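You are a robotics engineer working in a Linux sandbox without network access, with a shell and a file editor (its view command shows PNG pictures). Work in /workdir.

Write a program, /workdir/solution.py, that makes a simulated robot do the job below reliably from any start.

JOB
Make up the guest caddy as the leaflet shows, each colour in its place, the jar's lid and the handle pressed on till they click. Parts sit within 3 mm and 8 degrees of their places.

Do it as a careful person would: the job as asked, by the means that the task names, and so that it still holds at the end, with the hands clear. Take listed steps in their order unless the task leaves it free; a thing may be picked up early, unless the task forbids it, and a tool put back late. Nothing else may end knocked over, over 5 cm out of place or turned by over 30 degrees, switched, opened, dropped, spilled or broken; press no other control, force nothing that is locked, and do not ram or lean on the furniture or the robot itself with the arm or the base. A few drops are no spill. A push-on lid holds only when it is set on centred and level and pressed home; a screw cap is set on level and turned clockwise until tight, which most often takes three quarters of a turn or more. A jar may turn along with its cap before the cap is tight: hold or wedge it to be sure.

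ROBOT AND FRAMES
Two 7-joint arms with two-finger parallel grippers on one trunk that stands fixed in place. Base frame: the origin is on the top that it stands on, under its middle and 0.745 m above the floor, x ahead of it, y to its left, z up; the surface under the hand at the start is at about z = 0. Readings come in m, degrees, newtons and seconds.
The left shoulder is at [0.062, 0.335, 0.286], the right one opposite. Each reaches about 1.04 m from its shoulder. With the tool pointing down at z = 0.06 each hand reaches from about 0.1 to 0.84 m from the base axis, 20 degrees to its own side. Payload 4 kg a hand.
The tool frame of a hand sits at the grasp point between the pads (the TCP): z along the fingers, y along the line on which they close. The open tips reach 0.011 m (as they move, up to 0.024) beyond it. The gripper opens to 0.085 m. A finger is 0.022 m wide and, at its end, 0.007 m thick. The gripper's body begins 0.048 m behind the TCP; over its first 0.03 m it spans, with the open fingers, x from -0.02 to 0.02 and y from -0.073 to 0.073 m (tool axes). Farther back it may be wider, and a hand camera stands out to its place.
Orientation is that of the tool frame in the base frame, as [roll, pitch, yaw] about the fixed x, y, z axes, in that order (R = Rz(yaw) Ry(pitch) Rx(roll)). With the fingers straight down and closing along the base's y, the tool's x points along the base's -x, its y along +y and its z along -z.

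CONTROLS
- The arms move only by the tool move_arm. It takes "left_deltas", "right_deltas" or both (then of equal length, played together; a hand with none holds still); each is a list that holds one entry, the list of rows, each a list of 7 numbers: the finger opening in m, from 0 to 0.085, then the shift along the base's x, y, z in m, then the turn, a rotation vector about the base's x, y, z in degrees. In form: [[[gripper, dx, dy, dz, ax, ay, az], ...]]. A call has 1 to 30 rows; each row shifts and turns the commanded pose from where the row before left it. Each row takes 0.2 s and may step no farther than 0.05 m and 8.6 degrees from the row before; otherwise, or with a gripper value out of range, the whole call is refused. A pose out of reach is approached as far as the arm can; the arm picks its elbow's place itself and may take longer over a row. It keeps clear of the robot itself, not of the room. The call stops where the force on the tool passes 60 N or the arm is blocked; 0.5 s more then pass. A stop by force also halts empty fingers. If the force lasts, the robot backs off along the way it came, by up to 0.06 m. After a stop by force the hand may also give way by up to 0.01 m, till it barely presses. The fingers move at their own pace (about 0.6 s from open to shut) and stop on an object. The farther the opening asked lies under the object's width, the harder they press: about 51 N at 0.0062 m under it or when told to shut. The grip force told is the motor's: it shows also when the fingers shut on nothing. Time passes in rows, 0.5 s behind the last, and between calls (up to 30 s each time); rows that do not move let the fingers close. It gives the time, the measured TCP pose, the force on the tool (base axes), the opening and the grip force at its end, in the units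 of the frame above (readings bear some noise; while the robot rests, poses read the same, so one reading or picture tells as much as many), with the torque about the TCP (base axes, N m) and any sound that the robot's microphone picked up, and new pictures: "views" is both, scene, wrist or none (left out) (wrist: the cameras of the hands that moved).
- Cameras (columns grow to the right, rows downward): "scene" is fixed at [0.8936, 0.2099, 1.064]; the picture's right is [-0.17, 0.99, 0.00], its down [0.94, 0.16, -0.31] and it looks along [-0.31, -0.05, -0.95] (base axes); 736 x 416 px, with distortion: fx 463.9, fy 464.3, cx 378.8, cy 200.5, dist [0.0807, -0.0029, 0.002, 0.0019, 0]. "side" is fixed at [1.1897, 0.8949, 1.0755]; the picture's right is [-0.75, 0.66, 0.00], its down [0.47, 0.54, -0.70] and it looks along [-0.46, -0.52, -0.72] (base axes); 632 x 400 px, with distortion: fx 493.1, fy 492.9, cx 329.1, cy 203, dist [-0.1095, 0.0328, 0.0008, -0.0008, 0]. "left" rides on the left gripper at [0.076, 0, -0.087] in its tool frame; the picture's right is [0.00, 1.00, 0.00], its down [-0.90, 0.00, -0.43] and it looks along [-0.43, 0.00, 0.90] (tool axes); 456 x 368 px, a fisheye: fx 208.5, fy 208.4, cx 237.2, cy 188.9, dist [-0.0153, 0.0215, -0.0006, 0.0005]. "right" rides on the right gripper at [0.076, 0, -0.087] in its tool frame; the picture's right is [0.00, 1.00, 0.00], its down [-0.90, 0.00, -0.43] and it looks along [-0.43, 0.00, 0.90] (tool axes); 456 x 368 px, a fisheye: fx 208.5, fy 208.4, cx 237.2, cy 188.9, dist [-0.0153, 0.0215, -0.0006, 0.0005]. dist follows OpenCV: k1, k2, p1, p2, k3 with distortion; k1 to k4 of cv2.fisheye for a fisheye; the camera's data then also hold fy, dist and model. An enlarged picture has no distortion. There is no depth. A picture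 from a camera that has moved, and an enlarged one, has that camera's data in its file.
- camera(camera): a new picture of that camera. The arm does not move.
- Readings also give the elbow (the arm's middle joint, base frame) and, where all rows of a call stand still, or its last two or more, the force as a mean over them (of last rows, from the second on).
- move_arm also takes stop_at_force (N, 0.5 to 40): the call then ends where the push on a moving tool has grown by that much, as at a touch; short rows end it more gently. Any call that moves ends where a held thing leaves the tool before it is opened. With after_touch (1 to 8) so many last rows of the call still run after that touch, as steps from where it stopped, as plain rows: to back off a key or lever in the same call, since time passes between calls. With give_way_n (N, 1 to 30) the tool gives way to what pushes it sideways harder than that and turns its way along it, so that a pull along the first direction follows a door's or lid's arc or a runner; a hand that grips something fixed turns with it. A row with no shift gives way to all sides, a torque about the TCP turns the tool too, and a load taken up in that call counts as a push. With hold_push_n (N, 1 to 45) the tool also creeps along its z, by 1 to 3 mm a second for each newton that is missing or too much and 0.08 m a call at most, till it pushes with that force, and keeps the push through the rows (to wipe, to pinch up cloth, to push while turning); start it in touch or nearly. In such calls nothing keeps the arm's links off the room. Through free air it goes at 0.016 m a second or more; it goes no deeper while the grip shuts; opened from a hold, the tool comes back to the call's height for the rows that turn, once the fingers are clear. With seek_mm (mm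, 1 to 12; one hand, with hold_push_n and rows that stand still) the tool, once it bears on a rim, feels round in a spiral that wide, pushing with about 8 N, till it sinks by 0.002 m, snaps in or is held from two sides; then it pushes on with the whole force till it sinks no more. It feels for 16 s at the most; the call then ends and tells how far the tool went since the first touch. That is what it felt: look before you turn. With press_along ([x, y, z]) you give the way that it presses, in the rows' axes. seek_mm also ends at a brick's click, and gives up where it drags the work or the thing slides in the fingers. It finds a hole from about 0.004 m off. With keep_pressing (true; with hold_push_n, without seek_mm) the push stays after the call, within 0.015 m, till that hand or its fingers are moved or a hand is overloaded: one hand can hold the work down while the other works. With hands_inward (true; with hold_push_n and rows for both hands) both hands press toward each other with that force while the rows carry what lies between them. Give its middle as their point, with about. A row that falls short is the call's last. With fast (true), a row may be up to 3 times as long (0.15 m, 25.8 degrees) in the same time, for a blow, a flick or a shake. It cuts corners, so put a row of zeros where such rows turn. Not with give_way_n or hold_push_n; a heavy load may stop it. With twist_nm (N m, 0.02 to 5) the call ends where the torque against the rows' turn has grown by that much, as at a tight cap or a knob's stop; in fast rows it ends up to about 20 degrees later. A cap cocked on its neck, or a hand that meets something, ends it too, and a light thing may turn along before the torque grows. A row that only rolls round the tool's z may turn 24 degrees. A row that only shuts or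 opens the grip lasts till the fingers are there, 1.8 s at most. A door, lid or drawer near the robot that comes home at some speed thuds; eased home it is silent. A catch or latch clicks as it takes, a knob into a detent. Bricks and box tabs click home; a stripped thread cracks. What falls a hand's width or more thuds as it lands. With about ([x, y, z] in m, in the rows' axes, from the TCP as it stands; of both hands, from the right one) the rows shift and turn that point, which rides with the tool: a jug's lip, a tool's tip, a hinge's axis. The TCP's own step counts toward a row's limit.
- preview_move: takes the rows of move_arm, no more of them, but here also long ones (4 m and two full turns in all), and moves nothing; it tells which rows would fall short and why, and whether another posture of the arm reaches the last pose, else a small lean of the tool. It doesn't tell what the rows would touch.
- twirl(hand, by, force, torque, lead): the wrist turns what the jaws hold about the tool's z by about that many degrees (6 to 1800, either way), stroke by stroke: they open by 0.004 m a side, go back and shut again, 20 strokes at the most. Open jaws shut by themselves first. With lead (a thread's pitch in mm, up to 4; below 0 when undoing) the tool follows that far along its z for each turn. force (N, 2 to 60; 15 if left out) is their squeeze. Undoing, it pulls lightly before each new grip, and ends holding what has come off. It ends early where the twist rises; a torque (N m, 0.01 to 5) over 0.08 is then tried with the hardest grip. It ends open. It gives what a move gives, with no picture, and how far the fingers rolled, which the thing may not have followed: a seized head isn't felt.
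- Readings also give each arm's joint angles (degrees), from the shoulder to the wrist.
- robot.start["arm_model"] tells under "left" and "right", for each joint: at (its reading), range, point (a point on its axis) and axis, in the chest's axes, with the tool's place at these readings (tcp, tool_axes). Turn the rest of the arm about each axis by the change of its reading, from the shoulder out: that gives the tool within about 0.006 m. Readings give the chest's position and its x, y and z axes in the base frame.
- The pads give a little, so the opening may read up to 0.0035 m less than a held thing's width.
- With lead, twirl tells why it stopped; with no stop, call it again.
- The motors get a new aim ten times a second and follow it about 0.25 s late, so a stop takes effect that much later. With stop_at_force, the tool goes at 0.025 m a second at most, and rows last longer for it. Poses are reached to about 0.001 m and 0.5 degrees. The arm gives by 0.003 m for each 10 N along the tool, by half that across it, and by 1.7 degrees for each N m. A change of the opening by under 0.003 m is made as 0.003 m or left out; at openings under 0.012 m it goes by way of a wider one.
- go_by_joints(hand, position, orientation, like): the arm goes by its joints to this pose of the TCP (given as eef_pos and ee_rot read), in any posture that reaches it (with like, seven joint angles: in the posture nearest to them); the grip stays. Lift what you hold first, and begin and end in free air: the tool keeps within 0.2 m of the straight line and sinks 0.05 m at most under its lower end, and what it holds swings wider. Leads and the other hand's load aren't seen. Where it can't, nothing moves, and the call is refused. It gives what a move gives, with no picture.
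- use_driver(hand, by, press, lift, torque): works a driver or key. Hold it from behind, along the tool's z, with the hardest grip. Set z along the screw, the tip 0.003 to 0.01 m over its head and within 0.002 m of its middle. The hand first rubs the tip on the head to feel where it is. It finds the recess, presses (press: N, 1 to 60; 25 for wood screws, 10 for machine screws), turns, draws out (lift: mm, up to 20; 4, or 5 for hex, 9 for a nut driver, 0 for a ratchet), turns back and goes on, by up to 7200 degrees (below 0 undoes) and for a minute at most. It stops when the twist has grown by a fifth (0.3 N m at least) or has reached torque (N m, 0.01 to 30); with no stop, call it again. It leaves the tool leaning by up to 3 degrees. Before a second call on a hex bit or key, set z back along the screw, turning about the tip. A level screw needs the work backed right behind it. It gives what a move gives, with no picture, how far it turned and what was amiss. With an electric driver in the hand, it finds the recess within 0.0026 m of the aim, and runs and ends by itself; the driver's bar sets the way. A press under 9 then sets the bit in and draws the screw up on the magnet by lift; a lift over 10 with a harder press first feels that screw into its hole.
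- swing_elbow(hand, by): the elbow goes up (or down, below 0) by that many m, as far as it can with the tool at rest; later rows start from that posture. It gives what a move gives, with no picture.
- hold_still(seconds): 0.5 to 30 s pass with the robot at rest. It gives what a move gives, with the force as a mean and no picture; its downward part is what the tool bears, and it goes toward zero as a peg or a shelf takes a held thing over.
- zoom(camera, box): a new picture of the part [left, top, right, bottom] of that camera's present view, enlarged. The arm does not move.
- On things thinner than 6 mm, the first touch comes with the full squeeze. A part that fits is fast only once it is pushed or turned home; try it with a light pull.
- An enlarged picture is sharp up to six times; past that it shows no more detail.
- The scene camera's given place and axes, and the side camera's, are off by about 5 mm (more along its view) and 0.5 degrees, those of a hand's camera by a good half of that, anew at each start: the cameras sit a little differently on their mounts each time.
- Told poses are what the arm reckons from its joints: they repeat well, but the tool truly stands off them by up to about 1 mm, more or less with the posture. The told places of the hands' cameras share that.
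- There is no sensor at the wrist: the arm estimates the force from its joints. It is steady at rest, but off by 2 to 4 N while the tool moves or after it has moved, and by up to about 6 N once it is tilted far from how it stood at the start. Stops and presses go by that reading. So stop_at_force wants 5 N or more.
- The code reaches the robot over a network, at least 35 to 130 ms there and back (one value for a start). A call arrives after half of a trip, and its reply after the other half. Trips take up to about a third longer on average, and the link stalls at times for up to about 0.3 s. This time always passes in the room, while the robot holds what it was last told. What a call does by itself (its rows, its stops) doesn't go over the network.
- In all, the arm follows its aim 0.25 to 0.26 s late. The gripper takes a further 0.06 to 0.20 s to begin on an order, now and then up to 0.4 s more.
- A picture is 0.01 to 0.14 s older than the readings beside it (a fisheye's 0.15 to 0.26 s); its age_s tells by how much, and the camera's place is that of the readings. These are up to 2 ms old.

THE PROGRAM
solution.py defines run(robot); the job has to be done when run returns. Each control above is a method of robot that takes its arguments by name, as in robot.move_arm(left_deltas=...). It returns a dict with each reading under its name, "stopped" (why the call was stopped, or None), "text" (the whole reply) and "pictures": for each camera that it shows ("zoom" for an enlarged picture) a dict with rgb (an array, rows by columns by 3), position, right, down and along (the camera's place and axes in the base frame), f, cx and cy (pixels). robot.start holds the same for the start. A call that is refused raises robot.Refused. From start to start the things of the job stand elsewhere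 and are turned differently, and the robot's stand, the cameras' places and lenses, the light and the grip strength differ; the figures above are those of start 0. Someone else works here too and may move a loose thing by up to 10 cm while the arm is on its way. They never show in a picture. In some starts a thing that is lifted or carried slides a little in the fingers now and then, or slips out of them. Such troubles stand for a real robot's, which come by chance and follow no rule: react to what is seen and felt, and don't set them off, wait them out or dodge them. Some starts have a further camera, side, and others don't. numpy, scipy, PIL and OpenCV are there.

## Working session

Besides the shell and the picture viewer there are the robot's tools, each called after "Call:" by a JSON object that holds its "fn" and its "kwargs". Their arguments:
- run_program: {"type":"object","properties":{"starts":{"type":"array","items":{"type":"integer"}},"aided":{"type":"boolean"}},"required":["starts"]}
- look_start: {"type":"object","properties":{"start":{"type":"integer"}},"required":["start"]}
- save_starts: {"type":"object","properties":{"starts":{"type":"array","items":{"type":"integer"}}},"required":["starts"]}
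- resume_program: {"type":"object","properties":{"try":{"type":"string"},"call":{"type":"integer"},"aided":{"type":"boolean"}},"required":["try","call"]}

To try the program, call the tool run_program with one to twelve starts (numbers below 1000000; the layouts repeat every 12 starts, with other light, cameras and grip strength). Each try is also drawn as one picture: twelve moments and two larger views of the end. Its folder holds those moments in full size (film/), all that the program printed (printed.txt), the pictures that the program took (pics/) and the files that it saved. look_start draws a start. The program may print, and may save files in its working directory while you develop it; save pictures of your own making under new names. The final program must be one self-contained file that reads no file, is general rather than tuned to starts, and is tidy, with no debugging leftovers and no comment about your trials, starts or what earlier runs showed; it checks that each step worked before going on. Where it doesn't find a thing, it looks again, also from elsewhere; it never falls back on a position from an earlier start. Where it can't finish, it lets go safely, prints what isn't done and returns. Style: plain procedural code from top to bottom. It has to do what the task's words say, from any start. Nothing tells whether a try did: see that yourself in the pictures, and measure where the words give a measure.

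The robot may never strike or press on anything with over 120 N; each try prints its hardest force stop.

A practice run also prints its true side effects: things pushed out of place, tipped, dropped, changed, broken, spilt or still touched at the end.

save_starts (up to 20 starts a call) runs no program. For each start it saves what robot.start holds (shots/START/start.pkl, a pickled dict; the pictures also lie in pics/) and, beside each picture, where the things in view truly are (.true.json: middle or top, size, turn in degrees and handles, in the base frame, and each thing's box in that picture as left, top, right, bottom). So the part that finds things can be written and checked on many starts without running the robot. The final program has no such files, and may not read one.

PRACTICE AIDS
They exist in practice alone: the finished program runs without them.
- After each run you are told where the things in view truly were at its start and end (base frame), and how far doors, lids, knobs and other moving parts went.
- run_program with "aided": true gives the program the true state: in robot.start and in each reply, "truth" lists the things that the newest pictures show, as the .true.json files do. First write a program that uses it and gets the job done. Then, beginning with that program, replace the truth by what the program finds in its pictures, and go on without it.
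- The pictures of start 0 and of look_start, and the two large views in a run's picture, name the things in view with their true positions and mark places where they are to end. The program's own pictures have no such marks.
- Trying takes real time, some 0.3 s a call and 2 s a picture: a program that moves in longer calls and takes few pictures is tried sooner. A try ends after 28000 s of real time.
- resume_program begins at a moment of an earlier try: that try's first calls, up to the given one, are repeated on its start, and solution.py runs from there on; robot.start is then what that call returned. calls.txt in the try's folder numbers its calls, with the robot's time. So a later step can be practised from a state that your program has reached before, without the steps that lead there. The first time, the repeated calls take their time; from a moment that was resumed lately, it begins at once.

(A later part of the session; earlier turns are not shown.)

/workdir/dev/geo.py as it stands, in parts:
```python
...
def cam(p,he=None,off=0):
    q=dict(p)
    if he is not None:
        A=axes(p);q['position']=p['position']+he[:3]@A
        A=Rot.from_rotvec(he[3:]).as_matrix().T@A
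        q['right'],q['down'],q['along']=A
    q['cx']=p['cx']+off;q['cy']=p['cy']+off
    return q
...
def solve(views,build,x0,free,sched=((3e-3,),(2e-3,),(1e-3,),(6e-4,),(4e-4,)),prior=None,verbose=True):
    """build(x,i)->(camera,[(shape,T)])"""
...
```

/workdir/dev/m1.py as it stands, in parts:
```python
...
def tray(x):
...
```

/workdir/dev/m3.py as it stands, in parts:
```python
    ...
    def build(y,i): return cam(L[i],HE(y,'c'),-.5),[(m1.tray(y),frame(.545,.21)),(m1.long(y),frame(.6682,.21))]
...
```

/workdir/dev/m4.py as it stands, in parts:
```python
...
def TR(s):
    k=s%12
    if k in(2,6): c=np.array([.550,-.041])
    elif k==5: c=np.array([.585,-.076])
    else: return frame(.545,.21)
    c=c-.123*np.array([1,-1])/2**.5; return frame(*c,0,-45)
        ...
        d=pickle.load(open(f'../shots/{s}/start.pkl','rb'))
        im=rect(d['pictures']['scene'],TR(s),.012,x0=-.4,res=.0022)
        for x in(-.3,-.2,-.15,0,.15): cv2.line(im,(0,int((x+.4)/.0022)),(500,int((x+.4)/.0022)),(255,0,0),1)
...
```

View /workdir/dev/a.png

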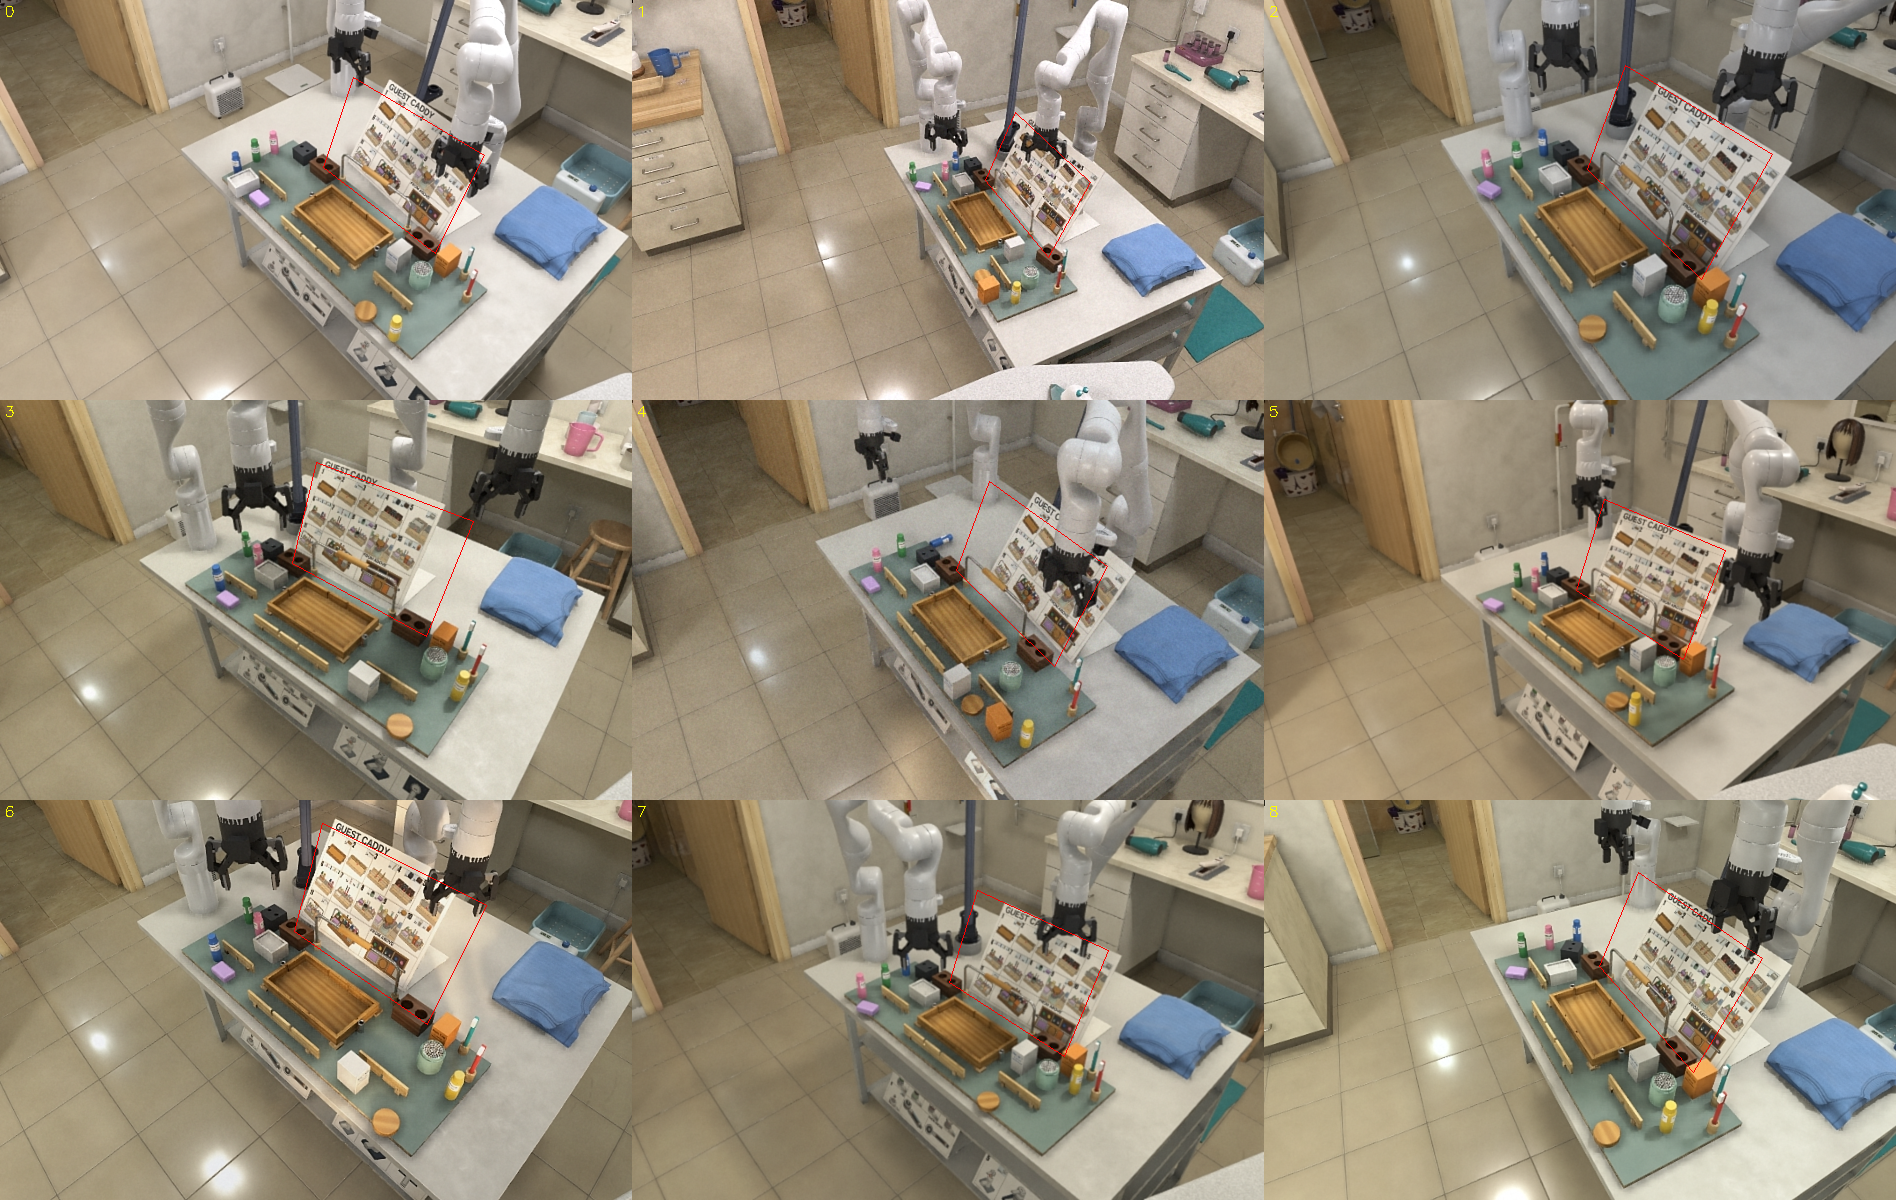

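```bash
cd /workdir
mkdir -p src; cat > src/10_shapes.py <<'E'
"""Makes up the guest caddy in the order of its leaflet.

Every part has a small model of its edges. The parts are found by colour, measured by fitting
the model to enlarged pictures, measured again in the hand, and lowered in under force watch.
The tray's frame has its origin on the mat under the tray's middle, x toward the front row,
y along the tray. A part's frame has its origin in the middle of its underside.
"""
from types import SimpleNamespace

import cv2
import numpy as np
from scipy.optimize import least_squares
from scipy.spatial.transform import Rotation

MM = 0.001
DEG = np.pi / 180
HANDS = ("left", "right")
SHOULDER = {"left": np.array([0.062, 0.335, 0.286]), "right": np.array([0.062, -0.335, 0.286])}
HAND_LENGTH = 0.307
ARM_REACH = 0.722
OPEN = 0.085
MAT_Z = 0.012
FLOOR = 4.3

state = SimpleNamespace()


# ---------------------------------------------------------------- frames

def frame(x=0.0, y=0.0, z=0.0, yaw=0.0):
    pose = np.eye(4)
    pose[:3, :3] = Rotation.from_euler("z", yaw, degrees=True).as_matrix()
    pose[:3, 3] = x, y, z
    return pose


def twist(six):
    """The pose that shifts by six[:3] and turns by the rotation vector six[3:]."""
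    pose = np.eye(4)
    pose[:3, :3] = Rotation.from_rotvec(six[3:]).as_matrix()
    pose[:3, 3] = six[:3]
    return pose


def turned(axis, degrees):
    return twist(np.r_[0, 0, 0, np.eye(3)[axis] * degrees * DEG])


def inverse(pose):
    return np.linalg.inv(pose)


def carry(pose, points):
    return np.asarray(points) @ pose[:3, :3].T + pose[:3, 3]


def raised(pose, height):
    return frame(z=height) @ pose


def yaw_of(pose):
    """Heading of a pose, taken from its y axis, which is level for parts and tools alike."""
    return np.degrees(np.arctan2(-pose[0, 1], pose[1, 1]))


def tilt_of(pose):
    return np.degrees(np.arccos(np.clip(pose[2, 2], -1, 1)))


def turn_between(start, end):
    return Rotation.from_matrix(end[:3, :3] @ start[:3, :3].T).as_rotvec(degrees=True)


def pointing_down(x, y, z, yaw):
    return frame(x, y, z, yaw) @ turned(1, 180)


# ---------------------------------------------------------------- models, in mm

def block(middle, half, edges=True):
    return ("box" if edges else "mass", np.array(middle) * MM, np.array(half) * MM)


def rod(middle, radius, half, axis=2, ends=False):
    return ("drum" if ends else "rod", np.array(middle) * MM, radius * MM, half * MM, axis)


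def line(start, end):
    return ("line", np.array(start) * MM, np.array(end) * MM)


def ring(middle, radius):
    return ("ring", np.array(middle) * MM, radius * MM)


def rectangle(a, b, z):
    return [edge for s in (-1, 1) for edge in (line((s * a, -b, z), (s * a, b, z)),
                                               line((-a, s * b, z), (a, s * b, z)))]


def tray_shape():
    shape = rectangle(73.5, 130.9, 30) + rectangle(64.85, 122.1, 30) + rectangle(64.55, 121.8, FLOOR)
    for s in (-1, 1):
        shape += [block((s * 69.1, 0, 15), (4.4, 130.9, 15), False),
                  block((0, s * 126.4, 15), (73.5, 4.5, 15), False),
                  rod((0, s * 138.5, 17), 7.5, 11.5), ring((0, s * 138.5, 30.6), 7.5),
                  ring((0, s * 138.5, 30.6), 6), ring((0, s * 138.5, 28.9), 4.6)]
        for side in (-3.7, 3.7):
            shape.append(line((side, s * 122, 30), (side, s * 126, 30)))
            shape += [line((s * 64.8, y + side, 30), (s * 68.8, y + side, 30)) for y in (-33.2, 33.2)]
    return shape


def divider_shape(half_length, notches, low, high):
    shape = [block((0, 0, 17), (2.9, half_length, 16.9))]
    for y in [notch + side for notch in notches for side in (-3.7, 3.7)]:
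        shape += [line((x, y, low), (x, y, high)) for x in (-2.9, 2.9)]
        shape += [line((-2.9, y, z), (2.9, y, z)) for z in (low, high)]
    return shape


def holder_shape(half_length, hole_y, hole_radius):
    holes = [ring((0, s * hole_y, 43.8), hole_radius) for s in (-1, 1)]
    return [block((0, 0, 22), (28.9, half_length, 21.9))] + holes


def soap_shape(radius=6.5):
    core = np.array([20, 31, 11]) - radius
    shape = []
    for k in range(3):
        u, v = np.eye(3)[(k + 1) % 3], np.eye(3)[(k + 2) % 3]
        shape.append(block((0, 0, 11), core + radius * np.eye(3)[k], False))
        shape += [rod((a * u + b * v) * core + (0, 0, 11), radius, core[k], k) for a in (-1, 1) for b in (-1, 1)]
    return shape


def handle_shape():
    shape = [rod((0, 0, 126), 9, 50, 1, True)]
    for s in (-1, 1):
        shape += [rod((0, s * 138.5, 53), 4, 53), rod((0, s * 85, 125), 4, 35, 1),
                  block((0, s * 130, 116), (4, 10, 10), False)]
    return shape


SHAPES = {
    "tray": tray_shape(),
    "long divider": divider_shape(124.4, (-33.2, 33.2), 17, 33.9),
    "short divider": divider_shape(67.4, (0,), 0.1, 17),
    "bottle block": holder_shape(40.9, 19.75, 15),
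    "brush block": holder_shape(28.4, 15, 6.2),
    "dish": [block((0, 0, 22), (28.9, 40.9, 21.9))] + rectangle(23, 34, 43.9),
    "bottle": [rod((0, 0, 31.3), 13.5, 31, 2, True), rod((0, 0, 75.3), 11, 8, 2, True),
               rod((0, 0, 65), 10, 3)],
    "brush": [rod((0, 0, 48), 4.9, 48), block((0, 0, 115), (2.1, 4.6, 12.8)),
              block((6.35, 0, 115.8), (4.2, 4.05, 10))],
    "jar": [rod((0, 0, 25), 27.4, 24.7, 2, True), rod((0, 0, 53.5), 24.4, 4),
            ring((0, 0, 57.5), 24.4), ring((0, 0, 57.5), 22.3)],
    "lid": [rod((0, 0, 6.6), 27.45, 6.5, 2, True), ring((0, 0, 14.9), 26.1)],
    "soap": soap_shape(),
    "carton": [block((0, 0, 35), (27.5, 20, 34.9))],
    "handle": handle_shape(),
}


def tip_of(opening):
    """How far the finger tips reach beyond the TCP: they swing on an arc."""
    return np.sqrt(0.0575 ** 2 - (0.037 - (0.0854 - opening) / 2) ** 2) - 0.033


def gripper_shape(opening):
    """Boxes round the fingers, knuckles, body, camera and wrist, in the tool's frame."""
    pad, tip = opening / MM / 2, tip_of(opening) / MM
    spans = [(-20, 20, -65, 65, -90, -52), (-40, 40, -40, 40, -150, -63),
             (40, 100, -24, 24, -125, -72), (-48, 48, -48, 48, -320, -130)]
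    for low, high, depth, x in ((0, 13, 7.5, 11), (13, 24, 11, 11), (24, 38, 17, 14), (38, 62, 32, 20)):
        inner = pad + (3 if low >= 38 else 0)
        spans += [(-x, x, *sorted((s * inner, s * (pad + depth))), tip - high, tip - low) for s in (-1, 1)]
    spans = np.array(spans, float)
    return [block((s[::2] + s[1::2]) / 2, (s[1::2] - s[::2]) / 2, False) for s in spans]


def extent(piece):
    """Middle and half sizes of the box round a solid piece of a model; None for a mere edge."""
    if piece[0] in ("box", "mass"):
        return piece[1], piece[2]
    if piece[0] in ("rod", "drum"):
        return piece[1], np.where(np.arange(3) == piece[4], piece[3], piece[2])
    return None


CORNERS = np.array([(a, b, c) for a in (-1, 1) for b in (-1, 1) for c in (-1, 1)])


def bounds(shape):
    """Middle and half sizes of the box round a whole model."""
    corners = np.vstack([e[0] + CORNERS * e[1] for e in map(extent, shape) if e])
    return (corners.max(0) + corners.min(0)) / 2, (corners.max(0) - corners.min(0)) / 2


def outline(shape, eye, step):
    """Points on the edges and silhouettes of a model as seen from eye, and the edges' directions."""
    points, directions = [], []

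    def add_line(start, end):
        length = np.linalg.norm(end - start)
        count = max(2, int(length / step))
        margin = min(0.2, 0.0015 / length)
        points.append(start + np.linspace(margin, 1 - margin, count)[:, None] * (end - start))
        directions.append(np.tile((end - start) / length, (count, 1)))

    def add_ring(middle, radius, k):
        u, v = np.eye(3)[(k + 1) % 3], np.eye(3)[(k + 2) % 3]
        angle = np.linspace(0, 2 * np.pi, max(16, int(2 * np.pi * radius / step)), endpoint=False)[:, None]
        points.append(middle + radius * (np.cos(angle) * u + np.sin(angle) * v))
        directions.append(np.cos(angle) * v - np.sin(angle) * u)

    for kind, first, *rest in shape:
        if kind == "line":
            add_line(first, rest[0])
        elif kind == "ring":
            add_ring(first, rest[0], 2)
        elif kind == "box":
            for k in range(3):
                for corner in CORNERS[CORNERS[:, k] < 0]:
                    add_line(first + corner * rest[0], first + (corner + 2 * np.eye(3)[k]) * rest[0])
        elif kind in ("rod", "drum"):
            radius, half, k = rest
            axis = np.eye(3)[k]
            toward = (eye - first) * (1 - axis)
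            distance = np.linalg.norm(toward)
            for s in (-1, 1):
                if kind == "drum":
                    add_ring(first + s * half * axis, radius, k)
                if distance > radius:
                    near = radius / distance
                    flank = radius * (near * toward + s * np.sqrt(1 - near ** 2) * np.cross(axis, toward)) / distance
                    add_line(first + flank - half * axis, first + flank + half * axis)
    return np.vstack(points), np.vstack(directions)


def hidden_by(shape, pose, eye, points, swell=-0.3 * MM):
    """Which of the points lie behind a model at that pose, as seen from eye."""
    back = inverse(pose)
    eye = carry(back, eye)
    rays = carry(back, points) - eye
    rays[np.abs(rays) < 1e-9] = 1e-9
    hidden = np.zeros(len(rays), bool)
    for piece in shape:
        if not extent(piece):
            continue
        middle, half = extent(piece)
        origin = eye - middle
        a, b = (-half - swell - origin) / rays, (half + swell - origin) / rays
        enter, leave = np.minimum(a, b).max(1), np.maximum(a, b).min(1)
        if piece[0] in ("rod", "drum"):
            flat = np.arange(3) != piece[4]
            square, mixed = (rays[:, flat] ** 2).sum(1), rays[:, flat] @ origin[flat]
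            root = np.sqrt(np.maximum(mixed ** 2 - square * (origin[flat] @ origin[flat] - (piece[2] + swell) ** 2), 0))
            enter, leave = np.maximum(enter, (-mixed - root) / square), np.minimum(leave, (root - mixed) / square)
        hidden |= (enter < leave) & (enter < 1) & (leave > 0)
    return hidden

E
cat > src/20_vision.py <<'E'

# ---------------------------------------------------------------- pictures

def told_pose(picture):
    pose = np.eye(4)
    u, _, vt = np.linalg.svd(np.array([picture["right"], picture["down"], picture["along"]]).T)
    pose[:3, :3], pose[:3, 3] = u @ vt, picture["position"]
    return pose


def make_view(camera, picture):
    """A picture with its camera's corrected pose and the hands that may stand in its way."""
    rgb = np.asarray(picture["rgb"], np.float32)
    told = told_pose(picture)
    return SimpleNamespace(camera=camera, lens=picture, told=told, pose=told @ state.mount[camera],
                           soft=cv2.GaussianBlur(16 * np.sqrt(rgb + 8), (0, 0), 0.8),
                           hands=[(gripper_shape(width_of(h)), tool_pose(h), h) for h in HANDS])


def project(lens, pose, points):
    """Pixels of points for a camera at that pose; far outside the picture for points behind it."""
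    local = (np.asarray(points) - pose[:3, 3]) @ pose[:3, :3]
    ahead = np.maximum(local[..., 2], 1e-4)
    x, y = local[..., 0] / ahead, local[..., 1] / ahead
    square = x * x + y * y
    if lens.get("model") == "fisheye":
        radius = np.sqrt(square) + 1e-9
        angle = np.arctan(radius)
        scale = angle * np.polyval([*lens["dist"][::-1], 1], angle ** 2) / radius
        x, y = x * scale, y * scale
    elif lens.get("model") == "radial":
        k1, k2, p1, p2, k3 = lens["dist"]
        scale = np.polyval([k3, k2, k1, 1], np.minimum(square, 2))
        x, y = (x * scale + 2 * p1 * x * y + p2 * (square + 2 * x * x),
                y * scale + p1 * (square + 2 * y * y) + 2 * p2 * x * y)
    return np.stack([lens["f"] * x + lens["cx"] - 0.5, lens.get("fy", lens["f"]) * y + lens["cy"] - 0.5], -1)


def pixels_at(view, image, points):
    """The picture's values at a two-dimensional array of points."""
    where = np.clip(project(view.lens, view.pose, points), -1e4, 1e4).astype(np.float32)
    return cv2.remap(image, where[..., 0], where[..., 1], cv2.INTER_LINEAR, borderMode=cv2.BORDER_REPLICATE)


def in_sight(view, points, cover=()):
    """Which points lie in the picture and behind neither a hand nor one of the covering models."""
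    where = project(view.lens, view.pose, points)
    seen = ((where > 3) & (where < np.array(view.soft.shape[1::-1]) - 4)).all(1)
    if view.lens.get("model") == "fisheye":
        seen &= np.hypot(*(where - (view.lens["cx"], view.lens["cy"])).T) < 1.08 * view.lens["f"]
    for shape, pose, hand in view.hands:
        own = hand == view.camera
        pieces = shape[:1] + shape[4:] if own else shape
        seen[seen] = ~hidden_by(pieces, pose, view.pose[:3, 3], points[seen], (0.5 if own else 6) * MM)
    for shape, pose in cover:
        seen[seen] = ~hidden_by(shape, pose, view.pose[:3, 3], points[seen])
    return seen


def look(camera):
    state.now = state.now | state.robot.camera(camera=camera)
    return make_view(camera, state.now["pictures"][camera])


def look_at(camera, points):
    """An enlarged picture round the points; the whole picture if they are out of its field."""
    lens = state.robot.start["pictures"][camera]
    told = tool_pose(camera) @ state.seat[camera] if camera in HANDS else told_pose(lens)
    where = project(lens, told @ state.mount[camera], points)
    size = np.array(lens["rgb"].shape[1::-1])
    low, high = np.clip(where.min(0) - 2, 0, size), np.clip(where.max(0) + 2, 0, size)
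    if (high - low).min() < 4:
        return look(camera)
    grow = np.maximum(40 - (high - low), 0) / 2
    box = np.r_[np.maximum(low - grow, 0), np.minimum(high + grow, size)]
    state.now = state.now | state.robot.zoom(camera=camera, box=box.tolist())
    return make_view(camera, state.now["pictures"]["zoom"])


def box_round(shape, pose, margin):
    middle, half = bounds(shape)
    return carry(pose, middle + CORNERS * (half + margin))


# ---------------------------------------------------------------- fitting a model to pictures

STEPS = 41


def edge_profiles(shape, pose, views, reach, cover):
    """Edge strength across the model's visible edges, up to reach to either side of each point.

    Returns the points, the directions of search, the profiles and each point's size of a pixel.
    """
    found = []
    spacing = max(1.5 * MM, bounds(shape)[1].max() / 30)
    for view in views:
        eye = view.pose[:3, 3]
        points, along = outline(shape, carry(inverse(pose), eye), spacing)
        points, along = carry(pose, points), along @ pose[:3, :3].T
        rays = points - eye
        across = np.cross(rays, along)
        lean = np.linalg.norm(across, axis=1) / np.linalg.norm(rays, axis=1)
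        keep = (lean > 0.15) & in_sight(view, points, [(shape, pose), *cover])
        if not keep.any():
            continue
        points, along, across, lean = points[keep], along[keep], across[keep], lean[keep]
        across /= np.linalg.norm(across, axis=1)[:, None]
        shift = project(view.lens, view.pose, points + 1e-4 * across) - project(view.lens, view.pose, points)
        pixel = 1e-4 / np.linalg.norm(shift, axis=1)
        stride = np.maximum(pixel, reach / (STEPS // 2))[:, None, None] * 0.7
        grid = points[:, None] + np.linspace(-reach, reach, STEPS)[:, None] * across[:, None]
        slide = np.minimum(2.5 * pixel / lean, 1.5 * MM)[:, None, None] * along[:, None]
        change = sum(s * pixels_at(view, view.soft, grid + s * stride * across[:, None] + k * slide)
                     for s in (-1, 1) for k in (-1, 0, 1))
        found.append((points, across, np.linalg.norm(change, axis=2) / 3, pixel))
    return [np.concatenate(column) for column in zip(*found)]


def fit(shape, pose, views, doubt, axes=None, cover=()):
    """Fits a model's pose to the edges in the views.

    doubt is how far the pose may be off: three shifts (mm) and three turns (degrees), in the
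    axes and about the origin of the frame axes (by default level, at the model's middle).
    Returns the pose and the share of the visible outline that lies on an edge.
    """
    doubt = np.array(doubt) * np.repeat([MM, DEG], 3) + 1e-7
    middle, half = bounds(shape)
    axes = frame(*carry(pose, middle)) if axes is None else axes
    start, moved = inverse(axes) @ pose, np.zeros(6)
    draws = np.random.default_rng(0).uniform(-1, 1, (1500, 6))
    draws *= np.linspace(0, 1, len(draws))[:, None] ** 0.2
    spread = max(doubt[:3].max(), doubt[3:].max() * half.max())
    scales = [0.5 ** k for k in range(7) if spread * 0.5 ** k > 0.7 * MM]
    support = 0.0
    for scale in scales + [0, 0, 0]:
        reach = max(1.5 * spread * scale, 1.6 * MM)
        profiles = edge_profiles(shape, pose, views, reach, cover)
        if not profiles or len(profiles[0]) < 12:
            return pose, 0.0
        points, across, strength, pixel = profiles
        across = across @ axes[:3, :3]
        effect = np.c_[across, np.cross(carry(inverse(axes), points) - moved[:3], across)]
        level = strength / (strength + 10)
        rows = np.arange(len(points))
        if scale:
            some = rows[::1 + len(rows) // 500]
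            level = cv2.GaussianBlur(level, (0, 1), 1.5)
            step = np.zeros(6)
            for share in (1, 0.5, 0.25):
                tries = step + draws * doubt * scale * share
                index = np.rint((tries @ effect[some].T / reach + 1) * (STEPS // 2)).astype(int)
                score = level[some, np.clip(index, 0, STEPS - 1)].mean(1)
                step = tries[np.argmax(score - 0.01 * (((moved + tries) / doubt) ** 2).sum(1))]
        else:
            offsets = np.linspace(-reach, reach, STEPS)
            peaks = (strength >= np.roll(strength, 1, 1)) & (strength > np.roll(strength, -1, 1))
            peaks[:, [0, -1]] = False
            slack = np.maximum(pixel, 0.25 * MM)
            best = (peaks * level * np.exp(-0.5 * (offsets / (slack[:, None] + 0.4 * MM)) ** 2)).argmax(1)
            real = peaks[rows, best] & (strength[rows, best] > 4)
            weight, step = real * level[rows, best] / slack ** 2, np.zeros(6)
            for _ in range(4):
                miss = offsets[best] - effect @ step
                trust = weight / (1 + (miss / slack) ** 2) / 10
                normal = effect.T @ (effect * trust[:, None]) + np.diag(4 / doubt ** 2)
                step = np.linalg.solve(normal, effect.T @ (trust * offsets[best]) - 4 * moved / doubt ** 2)
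            support = np.mean(real & (np.abs(miss) < slack + 0.15 * MM))
        turn = Rotation.from_rotvec(step[3:]) * Rotation.from_rotvec(moved[3:])
        moved = np.r_[moved[:3] + step[:3], turn.as_rotvec()]
        pose = axes @ twist(moved) @ start
    return pose, support


# ---------------------------------------------------------------- finding the tray

def spot_tray(view):
    """The tray's rough pose from a far view: a wooden oblong on the mat, the long divider before it."""
    cell = 0.005
    x, y = np.meshgrid(np.arange(0.1, 1.0, cell), np.arange(-0.7, 0.7, cell), indexing="ij")
    ground = np.stack([x, y, np.full_like(x, MAT_Z + 0.02)], -1)
    colour = np.log(pixels_at(view, view.soft, ground))
    wood = np.clip(2 * colour[..., 0] - colour[..., 1] - colour[..., 2], -0.1, 0.55)
    wood[~in_sight(view, ground.reshape(-1, 3)).reshape(x.shape)] = 0.2
    u, v = np.meshgrid(*[np.arange(-40, 41) * cell] * 2, indexing="ij")
    best = (-np.inf, None)
    for yaw in range(0, 360, 3):
        a, b = np.moveaxis(carry(frame(yaw=-yaw), np.stack([u, v, 0 * u], -1))[..., :2], -1, 0)
        inside = (np.abs(a) < 0.074) & (np.abs(b) < 0.131)
        border = (np.abs(a) < 0.105) & (np.abs(b) < 0.16) & ~inside
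        front, back = [(np.abs(a - s * 0.123) < 0.008) & (np.abs(b) < 0.12) for s in (1, -1)]
        pattern = inside / inside.sum() - border / border.sum() + 0.3 * (front / front.sum() - back / back.sum())
        score = cv2.filter2D(wood, -1, pattern.astype(np.float32))
        at = np.unravel_index(score.argmax(), score.shape)
        if score[at] > best[0]:
            best = (score[at], frame(x[at], y[at], MAT_Z, yaw))
    return best[1], best[0]

E
cat > src/30_motion.py <<'E'

# ---------------------------------------------------------------- moving

def tool_pose(hand):
    pose = np.eye(4)
    pose[:3, :3] = Rotation.from_euler("xyz", state.now[hand + "_ee_rot"], degrees=True).as_matrix()
    pose[:3, 3] = state.now[hand + "_eef_pos"]
    return pose


def width_of(hand):
    return float(np.clip(state.now[hand + "_width"], 0, OPEN))

E
cat > dev/build.py <<'E'
import glob,sys
def source(): return ''.join(open(f).read() for f in sorted(glob.glob('/workdir/src/*.py'))).rstrip('\n')+'\n'
if __name__=='__main__':
    s=source()
    open('/workdir/dev/sol.py','w').write(s)
    for w in sys.argv[1:]: s+='\n\n'+open(f'/workdir/dev/w_{w}.py').read()
    open('/workdir/solution.py','w').write(s)
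E
python3 dev/build.py; cd dev; cat > t_tray.py <<'E'
from sol import *
import pickle,glob,time,os
from m4 import TR
for s in sorted(int(os.path.basename(d)) for d in glob.glob('../shots/*')):
    d=pickle.load(open(f'../shots/{s}/start.pkl','rb'));state.now=d;state.mount={c:np.eye(4) for c in d['pictures']}
    t=time.time();v=make_view('scene',d['pictures']['scene']);T,sc=spot_tray(v);E=inverse(TR(s))@T
    print(s,np.round(E[:2,3]*1e3),round(yaw_of(E),1),round(sc,2),round(time.time()-t,1),end=' | ')
E
python3 t_tray.py
```

```text
0 [ 0. 10.] 3.0 0.53 0.5 | 1 [-5. 10.] 3.0 0.5 0.5 | 2 [2. 1.] -3.0 0.56 0.5 | 3 [  0. -10.] -0.0 0.52 0.5 | 4 [10. -5.] -3.0 0.52 0.6 | 5 [9. 1.] -0.0 0.56 0.6 | 6 [ 2. 15.] -0.0 0.52 0.5 | 7 [10.  0.] -0.0 0.5 0.5 | 8 [15.  0.] 3.0 0.51 0.5 | 9 [-5.  0.] -3.0 0.57 0.5 | 10 [  5. -10.] -0.0 0.56 0.5 | 11 [ 0. 15.] -3.0 0.57 0.5 | 12 [-10.   5.] 3.0 0.55 0.5 | 13 [-15.   0.] 3.0 0.58 0.5 | 14 [9. 8.] 3.0 0.41 0.6 | 15 [  0. -10.] -0.0 0.54 0.6 | 16 [15. -5.] 3.0 0.52 0.5 | 17 [6. 4.] -3.0 0.51 0.5 | 18 [-5.  8.] -0.0 0.48 0.5 | 19 [15.  0.] -0.0 0.48 0.5 | 20 [ 0. 20.] -3.0 0.55 0.6 | 21 [ 0. -5.] -0.0 0.56 0.6 | 22 [ 0. 10.] -3.0 0.59 0.6 | 23 [-10.   0.] 3.0 0.55 0.6 | 24 [-5.  5.] -0.0 0.53 0.6 | 25 [ 5. 10.] -0.0 0.54 0.6 | 26 [9. 1.] -0.0 0.45 0.6 | 27 [5. 5.] 3.0 0.54 0.5 | 28 [10.  0.] 3.0 0.51 0.6 | 29 [6. 4.] 3.0 0.47 0.6 | 30 [-1. -3.] -0.0 0.43 0.6 | 33 [0. 5.] -3.0 0.49 0.6 | 
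```

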